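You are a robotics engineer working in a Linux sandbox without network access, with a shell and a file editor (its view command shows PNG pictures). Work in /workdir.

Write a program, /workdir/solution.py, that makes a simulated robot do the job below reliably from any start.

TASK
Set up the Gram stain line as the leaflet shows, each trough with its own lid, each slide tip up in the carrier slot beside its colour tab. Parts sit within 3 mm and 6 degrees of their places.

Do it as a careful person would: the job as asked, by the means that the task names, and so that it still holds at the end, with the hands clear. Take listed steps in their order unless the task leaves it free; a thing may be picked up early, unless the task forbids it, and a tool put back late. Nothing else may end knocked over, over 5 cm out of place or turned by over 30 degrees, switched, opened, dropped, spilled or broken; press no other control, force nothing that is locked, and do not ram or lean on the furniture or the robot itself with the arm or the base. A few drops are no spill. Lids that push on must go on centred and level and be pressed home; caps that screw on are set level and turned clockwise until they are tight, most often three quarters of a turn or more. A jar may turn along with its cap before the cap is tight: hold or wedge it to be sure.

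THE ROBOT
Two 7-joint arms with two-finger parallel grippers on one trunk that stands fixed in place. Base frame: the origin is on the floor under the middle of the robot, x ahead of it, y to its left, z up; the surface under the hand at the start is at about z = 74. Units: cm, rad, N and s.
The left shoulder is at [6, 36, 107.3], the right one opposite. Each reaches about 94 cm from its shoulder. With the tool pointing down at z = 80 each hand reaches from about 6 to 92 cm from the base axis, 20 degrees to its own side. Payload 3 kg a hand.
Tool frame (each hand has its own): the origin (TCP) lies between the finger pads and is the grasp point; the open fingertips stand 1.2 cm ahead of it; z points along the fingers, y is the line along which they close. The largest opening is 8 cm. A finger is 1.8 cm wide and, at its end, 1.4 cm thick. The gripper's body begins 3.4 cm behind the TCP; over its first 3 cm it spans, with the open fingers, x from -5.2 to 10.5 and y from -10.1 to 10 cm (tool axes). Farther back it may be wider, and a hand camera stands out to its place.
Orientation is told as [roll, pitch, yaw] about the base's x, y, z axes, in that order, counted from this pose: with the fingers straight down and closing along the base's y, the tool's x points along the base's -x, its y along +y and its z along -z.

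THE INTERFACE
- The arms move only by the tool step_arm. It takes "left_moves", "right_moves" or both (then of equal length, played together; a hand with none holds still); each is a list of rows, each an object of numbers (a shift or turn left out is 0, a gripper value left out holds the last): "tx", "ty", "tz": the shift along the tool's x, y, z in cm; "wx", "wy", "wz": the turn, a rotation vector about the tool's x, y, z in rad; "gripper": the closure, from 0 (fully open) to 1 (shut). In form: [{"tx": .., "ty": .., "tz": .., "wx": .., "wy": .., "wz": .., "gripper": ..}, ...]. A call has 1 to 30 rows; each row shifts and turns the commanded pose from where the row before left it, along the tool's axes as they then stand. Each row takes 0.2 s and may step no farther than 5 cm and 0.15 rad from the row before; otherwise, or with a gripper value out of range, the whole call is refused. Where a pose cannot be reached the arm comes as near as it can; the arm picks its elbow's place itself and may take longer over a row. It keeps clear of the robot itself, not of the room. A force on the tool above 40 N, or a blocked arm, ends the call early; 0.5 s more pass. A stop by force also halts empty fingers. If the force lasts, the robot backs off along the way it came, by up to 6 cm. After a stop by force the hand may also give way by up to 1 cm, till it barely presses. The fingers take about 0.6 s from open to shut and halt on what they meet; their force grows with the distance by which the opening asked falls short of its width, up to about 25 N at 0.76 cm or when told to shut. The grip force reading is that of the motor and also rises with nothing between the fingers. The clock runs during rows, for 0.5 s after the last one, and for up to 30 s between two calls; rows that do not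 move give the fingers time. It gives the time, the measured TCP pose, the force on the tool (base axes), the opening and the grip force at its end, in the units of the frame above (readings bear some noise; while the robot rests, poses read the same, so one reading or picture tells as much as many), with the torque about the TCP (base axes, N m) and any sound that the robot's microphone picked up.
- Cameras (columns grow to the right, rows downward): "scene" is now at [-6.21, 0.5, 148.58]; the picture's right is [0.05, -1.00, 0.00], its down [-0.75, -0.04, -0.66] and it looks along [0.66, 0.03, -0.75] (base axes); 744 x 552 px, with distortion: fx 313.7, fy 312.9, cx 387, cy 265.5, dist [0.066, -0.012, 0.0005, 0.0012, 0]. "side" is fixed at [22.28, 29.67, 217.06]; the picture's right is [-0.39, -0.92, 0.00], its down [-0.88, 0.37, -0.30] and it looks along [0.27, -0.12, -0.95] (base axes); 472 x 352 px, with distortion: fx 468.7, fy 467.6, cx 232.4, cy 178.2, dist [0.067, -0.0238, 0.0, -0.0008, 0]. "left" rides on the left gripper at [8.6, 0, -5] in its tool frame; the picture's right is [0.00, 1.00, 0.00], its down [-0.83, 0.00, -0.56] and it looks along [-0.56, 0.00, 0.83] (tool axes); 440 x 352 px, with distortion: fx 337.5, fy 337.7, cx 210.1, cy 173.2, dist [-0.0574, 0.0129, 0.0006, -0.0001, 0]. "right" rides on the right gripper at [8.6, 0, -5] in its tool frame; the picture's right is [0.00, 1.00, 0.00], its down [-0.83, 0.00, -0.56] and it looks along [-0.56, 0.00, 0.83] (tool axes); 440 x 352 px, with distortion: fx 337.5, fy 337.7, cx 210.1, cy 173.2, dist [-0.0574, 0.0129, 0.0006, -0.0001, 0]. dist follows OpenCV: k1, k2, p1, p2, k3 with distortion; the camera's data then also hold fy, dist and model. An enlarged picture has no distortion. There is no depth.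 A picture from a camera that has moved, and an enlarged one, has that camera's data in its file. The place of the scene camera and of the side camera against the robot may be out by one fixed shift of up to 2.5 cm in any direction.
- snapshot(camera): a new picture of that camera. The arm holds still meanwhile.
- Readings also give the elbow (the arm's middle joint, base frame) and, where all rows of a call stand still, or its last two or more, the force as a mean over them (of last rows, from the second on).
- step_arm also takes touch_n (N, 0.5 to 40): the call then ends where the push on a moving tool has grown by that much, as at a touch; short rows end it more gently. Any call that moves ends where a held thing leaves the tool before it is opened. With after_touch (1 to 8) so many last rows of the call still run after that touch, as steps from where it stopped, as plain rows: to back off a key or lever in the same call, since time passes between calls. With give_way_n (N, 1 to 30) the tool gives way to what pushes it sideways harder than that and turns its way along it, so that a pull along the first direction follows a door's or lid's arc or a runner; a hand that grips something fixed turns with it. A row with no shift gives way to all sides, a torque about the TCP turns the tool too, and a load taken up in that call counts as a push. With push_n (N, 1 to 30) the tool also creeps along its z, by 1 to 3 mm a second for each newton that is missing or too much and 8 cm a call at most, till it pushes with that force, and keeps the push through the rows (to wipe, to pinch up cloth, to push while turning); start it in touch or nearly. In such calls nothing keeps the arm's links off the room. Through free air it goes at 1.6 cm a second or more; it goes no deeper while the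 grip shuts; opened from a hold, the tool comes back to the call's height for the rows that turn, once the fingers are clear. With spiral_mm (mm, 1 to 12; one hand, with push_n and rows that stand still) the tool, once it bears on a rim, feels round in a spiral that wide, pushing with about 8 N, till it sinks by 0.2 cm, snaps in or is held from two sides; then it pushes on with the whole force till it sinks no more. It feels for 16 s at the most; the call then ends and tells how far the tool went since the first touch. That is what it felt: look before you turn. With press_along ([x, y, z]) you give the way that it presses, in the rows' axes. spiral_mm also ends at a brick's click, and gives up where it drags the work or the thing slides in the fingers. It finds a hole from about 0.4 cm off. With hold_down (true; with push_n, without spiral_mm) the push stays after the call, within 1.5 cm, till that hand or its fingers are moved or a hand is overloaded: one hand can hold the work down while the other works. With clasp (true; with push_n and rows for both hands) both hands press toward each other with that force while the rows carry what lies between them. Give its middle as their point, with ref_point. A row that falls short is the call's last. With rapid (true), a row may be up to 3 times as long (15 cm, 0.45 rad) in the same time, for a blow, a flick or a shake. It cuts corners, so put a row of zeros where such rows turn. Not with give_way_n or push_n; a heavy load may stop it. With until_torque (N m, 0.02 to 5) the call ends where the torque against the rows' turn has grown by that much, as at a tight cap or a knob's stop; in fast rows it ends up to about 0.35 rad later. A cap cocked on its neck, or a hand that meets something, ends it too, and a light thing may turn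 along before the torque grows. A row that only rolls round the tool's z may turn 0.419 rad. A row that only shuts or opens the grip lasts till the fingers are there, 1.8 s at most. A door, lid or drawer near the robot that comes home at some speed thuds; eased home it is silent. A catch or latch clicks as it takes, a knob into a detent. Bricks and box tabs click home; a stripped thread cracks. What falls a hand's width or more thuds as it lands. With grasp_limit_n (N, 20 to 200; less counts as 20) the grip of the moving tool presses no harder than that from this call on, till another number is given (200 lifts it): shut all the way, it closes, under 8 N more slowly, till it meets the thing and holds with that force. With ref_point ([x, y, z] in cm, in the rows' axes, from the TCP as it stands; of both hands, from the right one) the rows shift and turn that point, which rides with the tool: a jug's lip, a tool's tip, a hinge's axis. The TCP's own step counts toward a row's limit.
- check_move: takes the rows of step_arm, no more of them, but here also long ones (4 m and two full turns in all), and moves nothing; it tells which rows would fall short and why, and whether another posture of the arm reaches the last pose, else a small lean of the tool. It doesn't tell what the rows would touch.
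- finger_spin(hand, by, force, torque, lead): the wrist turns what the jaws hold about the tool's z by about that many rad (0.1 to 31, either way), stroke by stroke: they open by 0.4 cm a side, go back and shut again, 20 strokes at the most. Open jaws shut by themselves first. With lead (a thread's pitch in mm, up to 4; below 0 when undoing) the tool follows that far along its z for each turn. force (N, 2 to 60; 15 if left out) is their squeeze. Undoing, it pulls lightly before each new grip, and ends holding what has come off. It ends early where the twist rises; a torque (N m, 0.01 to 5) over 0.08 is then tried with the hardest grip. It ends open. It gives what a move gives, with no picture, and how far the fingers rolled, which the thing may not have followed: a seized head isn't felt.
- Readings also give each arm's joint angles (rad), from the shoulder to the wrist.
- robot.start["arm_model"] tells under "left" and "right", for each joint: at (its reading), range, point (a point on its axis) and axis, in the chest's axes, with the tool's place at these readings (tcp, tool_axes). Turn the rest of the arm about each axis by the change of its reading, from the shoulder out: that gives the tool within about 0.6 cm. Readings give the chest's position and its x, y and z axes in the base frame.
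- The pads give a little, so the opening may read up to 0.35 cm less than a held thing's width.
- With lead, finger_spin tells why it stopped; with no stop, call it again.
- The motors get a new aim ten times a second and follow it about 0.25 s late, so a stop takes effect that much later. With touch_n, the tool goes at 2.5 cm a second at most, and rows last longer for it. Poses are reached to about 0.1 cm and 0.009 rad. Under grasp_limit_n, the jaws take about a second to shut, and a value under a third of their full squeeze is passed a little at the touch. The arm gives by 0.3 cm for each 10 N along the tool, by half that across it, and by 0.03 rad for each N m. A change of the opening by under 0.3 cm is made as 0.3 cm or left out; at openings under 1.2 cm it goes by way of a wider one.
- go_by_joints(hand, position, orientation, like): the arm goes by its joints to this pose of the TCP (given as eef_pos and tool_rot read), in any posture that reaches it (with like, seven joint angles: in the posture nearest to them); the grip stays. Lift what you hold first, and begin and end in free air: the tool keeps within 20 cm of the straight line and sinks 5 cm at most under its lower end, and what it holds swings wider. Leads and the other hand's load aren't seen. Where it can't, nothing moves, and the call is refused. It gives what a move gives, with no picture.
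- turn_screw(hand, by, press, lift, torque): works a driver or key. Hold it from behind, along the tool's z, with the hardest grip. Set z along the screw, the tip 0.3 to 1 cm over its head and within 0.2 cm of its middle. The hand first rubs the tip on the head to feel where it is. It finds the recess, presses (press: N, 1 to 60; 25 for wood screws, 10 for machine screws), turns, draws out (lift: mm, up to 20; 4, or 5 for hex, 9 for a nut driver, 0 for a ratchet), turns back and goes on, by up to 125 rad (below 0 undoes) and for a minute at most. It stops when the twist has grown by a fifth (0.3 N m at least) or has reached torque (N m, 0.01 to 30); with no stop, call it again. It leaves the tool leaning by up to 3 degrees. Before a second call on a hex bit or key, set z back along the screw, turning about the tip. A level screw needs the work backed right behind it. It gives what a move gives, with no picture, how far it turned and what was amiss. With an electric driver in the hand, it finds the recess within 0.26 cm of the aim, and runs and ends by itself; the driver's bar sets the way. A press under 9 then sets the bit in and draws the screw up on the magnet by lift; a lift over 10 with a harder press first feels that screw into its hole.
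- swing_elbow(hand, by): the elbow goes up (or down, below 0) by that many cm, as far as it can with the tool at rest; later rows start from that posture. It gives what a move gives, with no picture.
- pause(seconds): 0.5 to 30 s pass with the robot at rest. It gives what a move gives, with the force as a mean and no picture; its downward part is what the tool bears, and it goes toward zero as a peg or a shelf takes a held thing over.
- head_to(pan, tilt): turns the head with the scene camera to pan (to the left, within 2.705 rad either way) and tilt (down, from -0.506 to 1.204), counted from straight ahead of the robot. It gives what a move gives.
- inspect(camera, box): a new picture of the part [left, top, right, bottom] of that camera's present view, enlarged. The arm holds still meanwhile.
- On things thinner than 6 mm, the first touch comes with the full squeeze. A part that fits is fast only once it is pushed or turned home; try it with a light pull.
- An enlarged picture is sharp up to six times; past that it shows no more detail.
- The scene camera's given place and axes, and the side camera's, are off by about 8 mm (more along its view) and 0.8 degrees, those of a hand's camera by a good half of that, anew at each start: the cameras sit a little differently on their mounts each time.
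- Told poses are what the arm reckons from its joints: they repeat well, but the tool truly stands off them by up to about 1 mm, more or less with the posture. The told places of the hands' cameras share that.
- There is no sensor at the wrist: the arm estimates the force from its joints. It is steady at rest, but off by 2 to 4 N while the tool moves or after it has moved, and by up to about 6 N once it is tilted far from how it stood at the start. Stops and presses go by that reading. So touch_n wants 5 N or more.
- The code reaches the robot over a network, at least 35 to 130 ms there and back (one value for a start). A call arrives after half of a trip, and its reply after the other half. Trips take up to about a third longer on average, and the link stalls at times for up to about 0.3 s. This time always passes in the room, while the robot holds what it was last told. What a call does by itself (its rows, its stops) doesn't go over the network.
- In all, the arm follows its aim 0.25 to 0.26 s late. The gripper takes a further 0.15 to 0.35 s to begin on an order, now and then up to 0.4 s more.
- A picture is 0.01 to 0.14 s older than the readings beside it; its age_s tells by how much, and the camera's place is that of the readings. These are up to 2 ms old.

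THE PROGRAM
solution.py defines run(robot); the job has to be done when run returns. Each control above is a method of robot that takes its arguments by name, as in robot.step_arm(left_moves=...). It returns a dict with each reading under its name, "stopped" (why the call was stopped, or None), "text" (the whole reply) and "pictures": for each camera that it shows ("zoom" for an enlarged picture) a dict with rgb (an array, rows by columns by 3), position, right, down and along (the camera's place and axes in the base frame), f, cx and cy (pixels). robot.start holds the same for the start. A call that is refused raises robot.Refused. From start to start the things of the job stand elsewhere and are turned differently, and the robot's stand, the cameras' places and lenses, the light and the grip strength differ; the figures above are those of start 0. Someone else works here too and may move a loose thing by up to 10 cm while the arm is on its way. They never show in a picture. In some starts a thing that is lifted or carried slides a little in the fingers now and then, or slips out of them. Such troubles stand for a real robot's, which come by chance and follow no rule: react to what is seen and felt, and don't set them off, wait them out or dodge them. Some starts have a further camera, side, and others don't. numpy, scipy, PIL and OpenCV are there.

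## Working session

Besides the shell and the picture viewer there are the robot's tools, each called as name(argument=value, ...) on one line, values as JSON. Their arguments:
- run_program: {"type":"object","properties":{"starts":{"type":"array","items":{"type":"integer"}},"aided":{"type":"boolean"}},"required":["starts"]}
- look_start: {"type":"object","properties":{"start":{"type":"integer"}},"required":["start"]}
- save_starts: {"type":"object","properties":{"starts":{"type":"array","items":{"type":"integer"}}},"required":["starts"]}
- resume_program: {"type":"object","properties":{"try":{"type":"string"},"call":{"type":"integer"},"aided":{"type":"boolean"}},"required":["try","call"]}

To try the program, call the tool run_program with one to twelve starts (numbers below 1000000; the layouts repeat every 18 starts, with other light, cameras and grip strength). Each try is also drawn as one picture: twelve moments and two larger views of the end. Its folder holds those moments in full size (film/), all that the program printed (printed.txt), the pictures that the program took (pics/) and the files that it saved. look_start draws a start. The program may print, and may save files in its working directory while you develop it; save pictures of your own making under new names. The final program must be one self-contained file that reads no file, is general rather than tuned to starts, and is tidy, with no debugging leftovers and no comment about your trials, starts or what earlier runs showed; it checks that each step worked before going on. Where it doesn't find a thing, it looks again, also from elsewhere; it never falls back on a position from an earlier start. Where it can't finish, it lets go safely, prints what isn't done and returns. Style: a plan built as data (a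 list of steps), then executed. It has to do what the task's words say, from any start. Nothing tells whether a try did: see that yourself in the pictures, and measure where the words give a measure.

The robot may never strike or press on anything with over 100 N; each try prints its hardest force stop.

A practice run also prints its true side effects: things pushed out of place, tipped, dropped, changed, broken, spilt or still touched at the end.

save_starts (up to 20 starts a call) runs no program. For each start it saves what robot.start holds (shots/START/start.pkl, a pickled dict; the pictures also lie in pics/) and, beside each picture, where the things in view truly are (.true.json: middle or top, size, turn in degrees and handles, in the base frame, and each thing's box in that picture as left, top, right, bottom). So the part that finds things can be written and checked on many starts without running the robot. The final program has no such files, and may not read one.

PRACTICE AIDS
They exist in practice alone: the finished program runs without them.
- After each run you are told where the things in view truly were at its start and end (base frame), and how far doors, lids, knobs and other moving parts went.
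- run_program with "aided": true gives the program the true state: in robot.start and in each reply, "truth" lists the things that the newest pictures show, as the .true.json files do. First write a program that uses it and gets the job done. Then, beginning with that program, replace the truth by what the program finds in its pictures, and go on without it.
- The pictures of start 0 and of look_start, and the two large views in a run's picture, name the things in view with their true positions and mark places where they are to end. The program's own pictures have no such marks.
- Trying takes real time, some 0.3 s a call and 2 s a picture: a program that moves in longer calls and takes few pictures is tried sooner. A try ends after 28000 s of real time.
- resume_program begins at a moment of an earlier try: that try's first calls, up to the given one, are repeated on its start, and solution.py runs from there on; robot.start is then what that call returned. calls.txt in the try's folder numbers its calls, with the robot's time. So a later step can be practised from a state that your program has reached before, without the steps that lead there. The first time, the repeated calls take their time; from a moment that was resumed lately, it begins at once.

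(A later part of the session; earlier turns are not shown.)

```bash
cd /workdir && cat src/f_scene.py
```

```text
# ---------------------------------------------------------------- the bench

TIP_COLOURS = ["white", "orange", "yellow", "blue", "pink", "green"]
# Views of the rack for a hand's camera: how far toward the hand's side it looks, distance, yaw and pitch.
RACK_VIEWS = [(0, 44, 0, 0.1), (8, 24, 0, -0.35), (8, 24, 1.1, 0), (8, 24, 0, 0.4), (8, 24, -1.1, 0), (2, 19, 0, 0)]
# Points of bare bench and the middles of the patches in which parts are looked for, in the rack's frame.
BARE_BENCH = np.array([(x, y, -PLATE) for x in np.arange(-17, 10, 1.0) for y in np.arange(-45, 45, 1.0)
                       if x < -9 or x > 7 or abs(y) > 24])
PATCHES = [[(x, y) for x in (-11, 8, 27) for y in (side - 18, side, side + 18)] for side in (44, 0, -44)]


class Scene:
    """The robot, and what it knows of the bench."""

    def __init__(self, robot):
        self.robot = robot
        self.hands = [Hand(robot, "left"), Hand(robot, "right")]
        self.head = Camera()
        self.overview = robot.start["pictures"]["scene"]
        self.rack = self.stand = self.leaflet = None
        self.parts = {}

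    def level(self):
        return self.rack[2, 3] - PLATE if self.rack is not None else BENCH_HEIGHT

    def things(self, without=None):
        """Shape and pose of all that is known to stand on the bench."""
        known = [(RACK, self.rack), (RACK_PLATE, self.rack), (STAND, self.stand), (LEAFLET, self.leaflet)]
        known += [(part.shape, part.place) for part in self.parts.values() if part is not without]
        return [(shape, place) for shape, place in known if place is not None]

    def clearance(self, shape, place, without=None):
        return min([gap(shape, place, *thing) for thing in self.things(without)], default=3.0)

    def route(self, hand, start, end, load=None, held=None):
        """The two corners of the lowest way from start to end that passes clear over everything."""
        bodies = [(hand.shape(), np.eye(4))]
        floor = self.level() + 9
        if load is not None:
            bodies.append((load.shape, held))
            floor = 1 + max([highest(part.shape, part.place) for part in self.parts.values() if part is not load
                             and part.place is not None and not part.seated and not part.is_slide],
                            default=self.level() + 1)
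        for rise in range(20):
            corners = [raised(tool, max(0, rise + floor - min(lowest(shape, tool @ offset) for shape, offset in bodies)))
                       for tool in (start, end)]
            if all(self.clearance(shape, tool @ offset, load) > 1.0
                   for tool in hand.leg(*corners, 2.0) for shape, offset in bodies):
                break
        return corners

    def travel(self, hand, end, opening=None):
        """Takes an empty hand to a pose above the things, with the other hand out of its way."""
        for other in self.hands:
            if other is not hand:
                self.park(other)
        hand.move(self.route(hand, hand.aim, end) + [end], opening=opening)
        hand.raise_elbow()

    def park(self, hand):
        if np.linalg.norm(hand.aim - hand.rest) > 1:
            hand.move(self.route(hand, hand.aim, hand.rest) + [hand.rest], opening=FULL_OPENING)
            hand.raise_elbow()

    def look(self, hand):
        view = hand.camera.view(hand.picture())
        view.things = self.things() + [(Shape(finger_blocks(hand.opening)), hand.aim)]
        return view

    def zoom(self, points):
        """An enlarged picture from the head that holds these points."""
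        whole = self.head.view(self.overview)
        pixels = whole.project(points)
        low = pixels.min(0).clip(0, whole.size - 41)
        high = pixels.max(0).clip(low + 40, whole.size - 1)
        return self.robot.inspect(camera="scene", box=[int(edge) for edge in (*low, *high)])["pictures"]["zoom"]

    def watch(self, frame, half_x, half_y, height):
        """A view from the head of the space that stands on this rectangle."""
        box = list(itertools.product((-half_x, half_x), (-half_y, half_y), (0, height)))
        view = self.head.view(self.zoom(apply(frame, box)))
        view.things = self.things()
        return view

    def find_rack(self):
        """Finds the rack roughly in the head's picture; the head turns if it isn't there."""
        pan, tilt = self.robot.start["head pan, tilt"]
        for turn in (0, 0.6, -0.6):
            if turn:
                self.robot.head_to(pan=pan + turn, tilt=tilt)
            self.overview = self.robot.snapshot(camera="scene")["pictures"]["scene"]
            middle = flat(0, 0, 0, pan + turn) @ flat(55, 0, BENCH_HEIGHT + PLATE)
            self.head.balance(self.overview, apply(middle, BARE_BENCH))
            place, score = match(self.head.view(self.overview), RACK, pose(middle[:3, 3]), 35, span(0.5, 0.05), 0.3)
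            self.head.balance(self.overview, apply(place, BARE_BENCH))
            view = self.watch(place, 14, 30, 2)
            place, score = match(view, RACK, place, 9, span(0.06, 0.015), 0.25)
            place, share = settle(view, RACK, place, (0.5, 0.5, 0, 0, 0, 0.03))
            if score * share > 0.2:
                self.rack = place
                return
        raise Trouble("the rack was not found")

    def calibrate(self, hand, first):
        """Finds how a hand's camera sits by looking at the rack from several sides. The first hand also places the rack."""
        pictures = []
        for aside, distance, yaw, pitch in RACK_VIEWS:
            tool = hand.facing(apply(self.rack, (0, aside * hand.side, 0)), distance, yaw_of(self.rack) + yaw, pitch)
            if np.isfinite(hand.strain(tool)) and hand.can_follow([tool]):
                self.travel(hand, tool)
                pictures.append(hand.picture())
                if len(pictures) == 1:
                    hand.camera.balance(pictures[0], apply(self.rack, BARE_BENCH))
                    if first:
                        self.rack = match(hand.camera.view(pictures[0]), RACK, self.rack, 7, span(0.06, 0.015), 0.25)[0]
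                        hand.camera.balance(pictures[0], apply(self.rack, BARE_BENCH))
        views = [hand.camera.view(picture) for picture in pictures]
        for view in views:
            view.things = [(Shape(finger_blocks(hand.opening)), view.told @ inv(CAMERA_MOUNT))]
        rack_spread = (1.5, 1.5, 0.1, 0.02) if first else (0.15, 0.15, 0.05, 0.003)
        values, shares = fit([(view, RACK, lambda v, view=view: (view.told @ nudge(v), self.rack @ flat(*v[6:])))
                              for view in views], (0.5, 0.5, 0.6, 0.012, 0.012, 0.012, *rack_spread), (16, 10, 6, 4, 3, 2))
        if len(views) < 3 or np.median(shares) < 0.5:
            raise Trouble(f"the {hand.name} camera could not be calibrated")
        hand.camera.correction = nudge(values)
        if first:
            self.rack = self.rack @ flat(*values[6:])
        self.park(hand)

    def calibrate_head(self):
        view = self.watch(self.rack, 16, 30, 2)
        apparent = match(view, RACK, self.rack, 7, span(0.06, 0.015), 0.25)[0]
        rough = inv(view.told) @ self.rack @ inv(apparent) @ view.told
        view.pose = view.told @ rough
        values, _ = fit([(view, RACK, lambda v: (view.told @ rough @ nudge(v), self.rack))],
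                        (1.5, 1.5, 1.5, 0.015, 0.015, 0.015), (6, 4, 3, 2))
        self.head.correction = rough @ nudge(values)
        self.head.balance(self.overview, apply(self.rack, BARE_BENCH))

    def find_stand(self):
        """Finds the slide stand and the leaflet, and reads the colours of the tabs and of the slides."""
        behind = at_height(self.rack @ flat(14, 0, 0), self.level())
        view = self.watch(behind @ flat(14, 0, 0), 20, 36, 24)
        leaflet, score = match(view, LEAFLET, behind @ flat(10, 0, 0) @ LEAFLET_LEAN, 18, span(0.4, 0.05), 0.8)
        if score > 0.3:
            upright = leaflet @ inv(LEAFLET_LEAN)
            self.leaflet = track(view, LEAFLET, leaflet, (0.8, 0.8, 0, 0, 0.02, 0.04), upright)[0]
        view = self.watch(behind @ flat(-4, 0, 0), 14, 27, 8)
        stand = match(view, STAND, behind, 10, span(0.3, 0.03), 0.3)[0]
        stand, share = settle(view, STAND, stand, (0.4, 0.4, 0, 0, 0, 0.02), (6, 4, 2))
        dots = np.array(list(itertools.product((-0.2, 0, 0.2), (-0.6, 0, 0.6))))
        tabs = [apply(self.rack, [(x + a, TAB_ROW + b, 1.0) for a, b in dots]) for x in SLOTS]
        tips = [apply(stand, [(0, y + b, SLIDE_FOOT + 6.5 + a) for a, b in dots]) for y in HOLDERS]
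        (tab_colours, tab_likeness), (tip_colours, tip_likeness) = (read_colours(view, patches, TIP_COLOURS)
                                                                    for patches in (tabs, tips))
        if min(share, tab_likeness, tip_likeness) < 0.25:
            raise Trouble("the slide stand or the colour tabs could not be made out")
        self.stand = stand
        return tab_colours, tip_colours

    def survey(self, wanted):
        """Looks over the whole bench with the head for parts that stand upright on it."""
        regions = []
        for patches in PATCHES:
            middles = [at_height(self.rack @ flat(x, y, 0), self.level()) for x, y in patches]
            regions.append((self.watch(middles[4], 30, 30, 6), middles))
        for part in wanted:
            finds = []
            for view, middles in regions:
                view.things = self.things(part)
                finds.append(search(view, part.shape, middles, 10))
            place, merit = max(finds, key=lambda find: find[1])
            part.lost = merit < 0.3
            if not part.lost:
                part.place = place

    def find_again(self, part):
        """Looks for a part round the place where it was last seen, and failing that everywhere."""
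        for hand in self.hands:
            self.park(hand)
        if part.place is not None:
            middle = flat(*part.place[:2, 3], self.level())
            view = self.watch(middle, 20, 20, 8)
            view.things = self.things(part)
            place, merit = search(view, part.shape, [middle], 14)
            if merit > 0.45:
                part.place, part.lost = place, False
                return
        self.survey([part])
        if part.lost:
            raise Trouble("it was not found")
```

```bash
cd /workdir && cat src/g_job.py; cat devtail.py; cat build.sh
```

```text
# ---------------------------------------------------------------- handling

LOOK_BACK = 8.0
ATTEMPTS = 5
# How a load may shift between the pads, along and about the tool's axes.
HOLD_SPREAD = (0.3, 0.08, 0.3, 0.008, 0.05, 0.008)

Transfer = namedtuple("Transfer", "hand grip goal")


class Job(Scene):
    """Carries out the plan."""

    def prepare(self):
        for hand in self.hands:
            self.park(hand)
        self.find_rack()
        for hand in self.hands:
            self.calibrate(hand, first=hand is self.hands[0])
        self.calibrate_head()
        tab_colours, tip_colours = self.find_stand()
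        self.parts = {(step.kind, step.colour): Part(step) for step in make_plan(tab_colours)}
        for colour, y in zip(tip_colours, HOLDERS):
            self.parts["slide", colour].place = self.stand @ flat(0, y, SLIDE_FOOT)
        self.survey([part for part in self.parts.values() if not part.is_slide])

    def goal(self, part):
        """Where a part belongs. The slides follow the carrier, which has some play in the pan."""
        if not part.is_slide:
            return self.rack @ part.step.seat
        carrier = self.parts[part.step.after]
        return turned_like(carrier.place, self.rack) @ inv(carrier.step.seat) @ part.step.seat

    def crowding(self, part, place, grip):
        """How tight it is for the gripper to take or leave a part at this pose: infinite if there is no room."""
        tool = place @ grip.tcp
        way = [backed(tool, distance) for distance in (0, 2.5, 5, LOOK_BACK)]
        fingers = Shape(finger_blocks(grip.width + part.kind.room))
        finger_gap = min(self.clearance(fingers, frame, part) for frame in way[:2])
        palm_gap = min(gap(PALM, tool, part.shape, place), lowest(PALM, tool) - self.level(),
                       *(self.clearance(PALM, frame, part) for frame in way))
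        if finger_gap < 0.1 or palm_gap < 0.35:
            return np.inf
        return float(ramp(finger_gap, 0.8, 0.1) + 2 * ramp(palm_gap, 1.5, 0.35))

    def transfers(self, part, origin, goal, hands):
        """Yields the ways in which one hand can take a part from origin to goal, the best first."""
        queue = []
        for hand, grip, end in itertools.product(hands, part.kind.grips, (goal, goal @ HALF_TURN)):
            tools = [origin @ grip.tcp, end @ grip.tcp]
            strain = sum(max(hand.strain(tool), hand.strain(raised(tool, 8))) for tool in tools)
            winding = abs(hand.coordinates(tools[0])[5] - hand.coordinates(tools[1])[5])
            camera_beyond = tools[1][:3, 0] @ self.rack[:3, 0] > 0.5
            cost = grip.cost + strain + 0.1 * winding + camera_beyond * (6 if part.is_slide else 0.7)
            cost += 0.3 * sum(earlier is grip for earlier in part.tried)
            if np.isfinite(cost):
                queue.append((cost, len(queue), False, Transfer(hand, grip, end)))
        heapq.heapify(queue)
        while queue:
            cost, number, complete, transfer = heapq.heappop(queue)
            if complete:
                yield transfer
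                continue
            for place in (transfer.goal, origin):
                cost += self.crowding(part, place, transfer.grip) if np.isfinite(cost) else 0
            if np.isfinite(cost):
                heapq.heappush(queue, (cost, number, True, transfer))

    def choose(self, part, goal, hands):
        """The best transfer that the arm can really follow, or None."""
        for transfer in itertools.islice(self.transfers(part, part.place, goal, hands), 30):
            hand, grip, end = transfer
            for other in self.hands:
                if other is not hand:
                    self.park(other)
            take, leave = part.place @ grip.tcp, end @ grip.tcp
            over = backed(take, LOOK_BACK)
            waypoints = self.route(hand, hand.aim, over)[1:] + [take]
            if hand.can_follow(waypoints + self.route(hand, take, leave, part, inv(grip.tcp)) + [leave]):
                return transfer
        return None

    def relay(self, part, goal):
        """A transfer to a free spot of the bench from which the other hand can finish the step, or None."""
        for hand in self.hands:
            self.park(hand)
        view = self.watch(self.rack, 24, 48, 0)
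        spots = [at_height(self.rack @ flat(x, y, 0, yaw), self.level()) for x in (-13.5, -6, 2)
                 for y in range(-36, 37, 3) for yaw in (0, np.pi / 2)]
        footprint = [(x, y, 0) for x in span(7, 1) for y in span(4, 1)]
        for spot in sorted(spots, key=lambda spot: abs(spot[1, 3])):
            colours = view.sample(view.project(apply(spot, footprint)), 1.5)
            if self.clearance(part.shape, spot, part) < 2.5 or np.quantile(contrast(colours, np.ones(3)), 0.97) > 0.35:
                continue
            for first, second in (self.hands, self.hands[::-1]):
                if next(self.transfers(part, spot, goal, [second]), None):
                    transfer = self.choose(part, spot, [first])
                    if transfer:
                        return transfer
        return None

    def measure(self, view, part, expected, reach):
        """The pose of a part that lies within `reach` of where it is expected."""
        if part.is_slide:
            place, share = track(view, part.shape, expected, (0.2, 0.2, 0.1, 0.015, 0.04, 0.03))
        elif tilt_of(expected) > 0.03 or expected[2, 3] > self.level() + 0.3:
            place, share = track(view, part.shape, expected, (0.3, 0.3, 0.2, 0.04, 0.04, 0.04))
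        else:
            place = at_height(flat(*expected[:3, 3], yaw_of(expected)), self.level())
            if reach > 1:
                place = match(view, part.shape, place, reach, span(0.15, 0.03), 0.15)[0]
            place, share = track(view, part.shape, place, (0.3, 0.3, 0.06, 0.002, 0.002, 0.03))
        if share < 0.5:
            part.lost = True
            raise Trouble("it is not where it was")
        return place

    def pick(self, hand, part, grip):
        """Takes hold of a part. Returns False if it has been moved so far that the grip must be chosen anew."""
        self.travel(hand, backed(part.place @ grip.tcp, LOOK_BACK), grip.width + part.kind.room)
        expected, part.place = part.place, self.measure(self.look(hand), part, part.place, 2.5)
        shift = inv(expected) @ part.place
        if np.linalg.norm(shift[:3, 3]) > 1.5 or np.linalg.norm(turn_of(shift)) > 0.12:
            return False
        tool = part.place @ grip.tcp
        if hand.feel([backed(tool, LOOK_BACK - 1.5), tool]):
            if np.linalg.norm(hand.aim[:3, 3] - tool[:3, 3]) > 0.5:
                raise Trouble("the hand met something on its way down")
            hand.move([backed(hand.aim, 0.2)])
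        hand.grip(0, grasp_limit_n=part.kind.squeeze)
        if not max(grip.width - 0.45, 0.1) < hand.opening < grip.width + 0.3:
            raise Trouble("the fingers did not close on it")
        self.take_up(hand, part)
        return True

    def take_up(self, hand, part):
        """Measures how a part sits in the fingers that have closed on it, before it is lifted."""
        hand.origin = self.measure(self.look(hand), part, part.place, 0)
        hand.held = inv(hand.aim) @ hand.origin
        hand.load, part.place, part.seated = part, None, False

    def check_hold(self, hand):
        """Measures how the load has shifted in the fingers. Returns the view, in which the load is now known."""
        view, shape = self.look(hand), hand.load.shape
        for scale in (1, 3):
            spread = np.multiply(HOLD_SPREAD, (scale, 1, scale, 1, scale, 1))
            place, share = track(view, shape, hand.aim @ hand.held, spread, hand.aim)
            if share > 0.55:
                if displacement(view, shape, hand.aim @ hand.held, place) > 2.5:
                    hand.held = inv(hand.aim) @ place
                view.things.append((shape, place))
                return view
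        raise Trouble("it is not seen in the hand")

    def drift(self, view, part):
        """How far what is to bear a part is seen to stand from its reckoned place, as a motion in the base frame."""
        pivot = pose(self.goal(part)[:3, 3])
        if part.is_slide:
            carrier = self.parts[part.step.after]
            bearers, spread = [(carrier.shape, carrier.place)], (0.2, 0.25, 0.05, 0.02)
        else:
            bearers, spread = [(RACK, self.rack)], (0.15, 0.15, 0.05, 0.002)
            bearers += [(other.shape, other.place) for other in self.parts.values() if other.seated
                        and other is not part and other.step.kind in ("trough", "drip pan")]
        values, _ = fit([(view, shape, lambda v, place=place: (view.pose, pivot @ flat(*v) @ inv(pivot) @ place))
                         for shape, place in bearers], spread, (10, 6, 3, 2))
        return pivot @ flat(*values) @ inv(pivot)

    def carry(self, hand, goal):
        """Carries the load to above a pose, and looks how it has fared."""
        corners = self.route(hand, hand.aim, goal @ inv(hand.held), hand.load, hand.held)
        hand.move(corners, 3.5)
        self.check_hold(hand)
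        return at_height(goal, (corners[1] @ hand.held)[2, 3])

    def insert(self, hand, goal):
        """Lowers the load into its seat, lined up with what the hand's camera shows of both."""
        part, aside = hand.load, np.eye(4)
        hover = part.kind.entry + 0.7
        if hand.feel([place @ inv(hand.held) for place in (self.carry(hand, goal), raised(goal, hover))]):
            raise Trouble("it met something above its place")
        for _ in range(8):
            seat = aside @ self.drift(self.check_hold(hand), part) @ goal
            above, home = (raised(seat, height) @ inv(hand.held) for height in (hover, -0.4))
            off = inv(seat) @ hand.aim @ hand.held
            if np.linalg.norm(off[:2, 3]) > 0.3 or np.linalg.norm(turn_of(off)) > 0.025:
                hand.move([above], 1)
                continue
            hand.feel([above, above, home], 0.25)
            if not part.is_slide and (hand.measured @ hand.held - seat)[2, 3] > 0.2:
                hand.feel_round()
                self.check_hold(hand)
            reached = hand.measured @ hand.held
            if reached[2, 3] - seat[2, 3] < 0.25 and tilt_of(reached) < 0.035:
                return
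            # A part that hangs on the rim leans away from it.
            if tilt_of(reached) > 0.035:
                aside = pose((*0.25 * unit(reached[:2, 2]), 0)) @ aside
            hand.move([raised(hand.aim, hover + seat[2, 3] - lowest(part.shape, reached))], 1)
        raise Trouble("it does not go into its place")

    def set_down(self, hand, goal):
        """Carries the load to a pose, and lowers it there till it stands."""
        if not hand.feel([place @ inv(hand.held) for place in (self.carry(hand, goal), raised(goal, 0.8))]):
            hand.feel([raised(goal, -0.3) @ inv(hand.held)], 0.25)

    def release(self, hand, part):
        if hand.load is part:
            part.place, hand.load = hand.measured @ hand.held, None
        hand.grip(min(hand.opening + part.kind.room, FULL_OPENING))
        hand.move([backed(hand.aim, LOOK_BACK)], 2.5)

    def inspect_seat(self, view, part):
        """Measures a part against its seat, and notes whether it sits there."""
        goal = self.goal(part)
        seat = self.drift(view, part) @ goal
        spread = (0.1, 0.1, 0.2, 0.02, 0.04, 0.03) if part.is_slide else (0.15, 0.15, 0.25, 0.02, 0.02, 0.02)
        place, share = track(view, part.shape, seat, spread)
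        error = inv(seat) @ place
        play, lean = (0.35, 0.09) if part.is_slide or part.step.kind == "carrier" else (0.25, 0.035)
        part.lost = share < 0.5
        part.seated = (not part.lost and np.abs(error[:2, 3]).max() < play and error[2, 3] < 0.3
                       and tilt_of(error) < lean)
        if not part.seated:
            part.place = place
        elif part.step.kind == "carrier":
            part.place = goal @ flat(*error[:2, 3], 0, yaw_of(error))
        else:
            part.place = goal

    def attempt(self, part):
        """One try at bringing a part to its place, or nearer to the hand that can reach that place."""
        if part.lost:
            self.find_again(part)
        direct = self.choose(part, self.goal(part), self.hands)
        transfer = direct or self.relay(part, self.goal(part))
        if transfer is None:
            raise Trouble("no hand can take it to its place")
        hand, grip, goal = transfer
        self.busy = hand
        if not self.pick(hand, part, grip):
            return
        part.tried.append(grip)
        if direct:
            self.insert(hand, goal)
        else:
            self.set_down(hand, goal)
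        self.release(hand, part)
        if direct:
            self.inspect_seat(self.look(hand), part)

    def recover(self, hand, part):
        """After a trouble: puts back what the hand still holds, and leaves it empty and clear of the things."""
        if hand.load is part and hand.opening > 0.05:
            try:
                hand.raise_elbow()
                self.set_down(hand, hand.origin)
            except Trouble:
                if hand.opening > 0.05:
                    hand.feel([raised(hand.aim, self.level() - lowest(part.shape, hand.aim @ hand.held))])
        self.release(hand, part)
        part.lost = not part.is_slide

    def do_step(self, part):
        for _ in range(ATTEMPTS):
            self.busy = None
            try:
                self.attempt(part)
            except Trouble as trouble:
                print(f"{part.name}: {trouble}")
                if self.busy is None:
                    return
                self.recover(self.busy, part)
            if part.seated:
                return

    def execute(self):
        self.prepare()
        for part in self.parts.values():
            if part.step.after is None or self.parts[part.step.after].seated:
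                self.do_step(part)
        for hand in self.hands:
            self.park(hand)


def run(robot):
    job = Job(robot)
    job.execute()
    missing = [part.name for part in job.parts.values() if not part.seated]
    print("Not done: " + ", ".join(missing) if missing else "The stain line is set up.")


# ================================================================ dev hooks
import pickle as _pk, os as _os, time as _tm, traceback as _tb
from PIL import Image as _I, ImageDraw as _D
np.set_printoptions(precision=2, suppress=True, linewidth=200)
_S = dict(n=0, clock=0, pic=0, t0=_tm.time(), rec=[])
def _log(*a):
    with open('log.txt', 'a') as f: print('%5.1f' % _S['clock'], *a, file=f)
def _pp(T):
    if T is None: return 'None'
    e = Rotation.from_matrix(T[:3, :3]).as_euler('xyz'); return '[%.2f %.2f %.2f|%.3f %.3f %.3f]' % (*T[:3, 3], *e)
def _true(p):
    c = p.step.colour; t = _S.get('T', {}).get({'trough': c + ' stain trough', 'lid': c + ' trough lid', 'drip pan': 'drip pan', 'carrier': 'slide carrier', 'slide': c + '-tipped slide'}[p.step.kind])
    return 'TRUE %s yaw %s tilt %s z %s' % (t['centre'], t.get('yaw'), t.get('tilt'), t.get('foot_top_z')) if t else ''
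class _Proxy:
    def __init__(s, r): s._r = r; s.start = r.start; s.Refused = r.Refused
    def __getattr__(s, name):
        def call(**kw):
            rep = getattr(s._r, name)(**kw); _S['n'] += 1
            _S['clock'] = rep.get('clock', _S['clock'])
            for t in rep.get('truth', ()): _S.setdefault('T', {})[t['name']] = t
            with open('rec.pk', 'ab') as f: _pk.dump((name, kw, rep), f)
            if name == 'step_arm':
                h = 'left' if 'left_moves' in kw else 'right'
                _log('  #%d' % _S['n'], h[0], len(kw[h + '_moves']), {k: v for k, v in kw.items() if 'moves' not in k} or '', rep[h + '_eef_pos'], rep[h + '_tool_rot'], 'F', rep[h + '_force'], 'o', rep[h + '_opening'], (rep['stopped'] or '').split('): ')[-1][:32], [k + str(v)[:80] for k, v in rep.items() if 'out of reach' in k] or '', [str(v) for k, v in rep.items() if 'sound' in k or 'hear' in k] or '')
            elif name == 'swing_elbow': _log('  #%d swing' % _S['n'], rep[kw['hand'] + '_elbow'], rep[kw['hand'] + '_joint angles'])
            elif name == 'check_move' and 'short' in rep['text']: _log('  #%d check' % _S['n'], rep['text'])
            return rep
        return call
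def _draw(view, items, tag):
    im = np.clip(view.rgb * 150, 0, 255); I = _I.fromarray((255 * (im / 255) ** 0.8).astype(np.uint8)); d = _D.Draw(I)
    for sh, pl in items:
        line = outline(view, sh, pl)
        if len(line.points):
            for u, v in view.project(apply(pl, line.points)): d.point([u + .5, v + .5], fill=(0, 255, 0))
    if view.size[0] == 440: I = I.rotate(180)
    _D.Draw(I).text((2, 2), '%d %s' % (_S['n'], tag), fill=(255, 255, 0)); _os.makedirs('ov', exist_ok=True)
    _S['pic'] += 1; I.save('ov/%03d_%03d_%s.jpg' % (_S['n'], _S['pic'], tag), quality=88)
_track, _settle, _fit = track, settle, fit
def track(view, shape, place, spread, pivot=None):
    r = _track(view, shape, place, spread, pivot); pv = place if pivot is None else pivot
    _log('    track', shape.colours[-1], _pp(inv(pv) @ r[0] @ inv(place) @ pv), '%.2f' % r[1]); _draw(view, [(shape, r[0])], 'track'); return r
def settle(view, shape, place, spread, reaches=(4, 3, 2)):
    r = _settle(view, shape, place, spread, reaches)
    if view.size[0] == 440 or len(shape.blocks) > 5: _log('    settle', shape.colours[-1], _pp(r[0]), '%.2f' % r[1]); _draw(view, [(shape, r[0])], 'settle')
    return r
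def fit(sights, spread, reaches=(5, 3, 2), start=None):
    r = _fit(sights, spread, reaches, start)
    if len(spread) != 6 or spread[0] == 1.5: _log('    fit', np.array2string(r[0], precision=3), np.array(r[1]))
    return r
def _wrap(cls, name, show=None):
    f = getattr(cls, name)
    def g(self, *a, **k):
        t = _tm.process_time(); r = f(self, *a, **k)
        _log(name, *[x.name for x in a if hasattr(x, 'name')], show(self, r, *a) if show else '', '(%.1fs)' % (_tm.process_time() - t)); return r
    setattr(cls, name, g)
_wrap(Scene, 'find_rack', lambda s, r: _pp(s.rack)); _wrap(Scene, 'calibrate', lambda s, r, h: (_pp(s.rack), h.camera.bench_colour))
_wrap(Scene, 'find_stand', lambda s, r: (r, _pp(s.stand), _pp(s.leaflet)))
_wrap(Scene, 'survey', lambda s, r, w: ''.join('\n        %s %s %s' % (p.name, _pp(p.place), p.lost) for p in w)); _wrap(Scene, 'find_again', lambda s, r, p: _pp(p.place))
_wrap(Job, 'choose', lambda s, r, *a: r and (r.hand.name, r.grip.width, _pp(r.goal @ r.grip.tcp @ DOWN), _pp(a[0].place @ r.grip.tcp @ DOWN)))
_wrap(Job, 'inspect_seat', lambda s, r, v, p: (p.seated, _pp(p.place))); _wrap(Job, 'relay'); _wrap(Job, 'recover')
_wrap(Job, 'pick', lambda s, r, h, p, g: (r, _pp(h.origin), _true(p))); _wrap(Job, 'check_hold', lambda s, r, h: (_pp(h.aim @ h.held), _true(h.load)))
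_wrap(Job, 'release', lambda s, r, h, p: (_pp(p.place), _true(p)))
_run = run
def run(robot):
    _pk.dump(robot.start, open('rec.pk', 'wb'))
    try: _run(_Proxy(robot))
    except Exception: print(_tb.format_exc()); _log(_tb.format_exc())
    print('clock', _S['clock'], 'real %.0f' % (_tm.time() - _S['t0']), 'calls', _S['n'])
#!/bin/bash
cd /workdir; cat src/*.py > solution.py; if [ "$1" != final ]; then cat devtail.py >> solution.py; fi; python -m py_compile solution.py && python -m pyflakes solution.py 2>/dev/null | head
```

```bash
cd /workdir && ./build.sh && ls runs && nproc && free -g | head -2 && df -h /workdir | tail -1
```

```text
002_start0
003_start0
004_start0
005_start0
006_start0
007_start0
008_start0
009_start1
009_start2
2
               total        used        free      shared  buff/cache   available
Mem:               3           0           3           0           0           3
/dev/vda        252G  1.9G   80G   3% /
```

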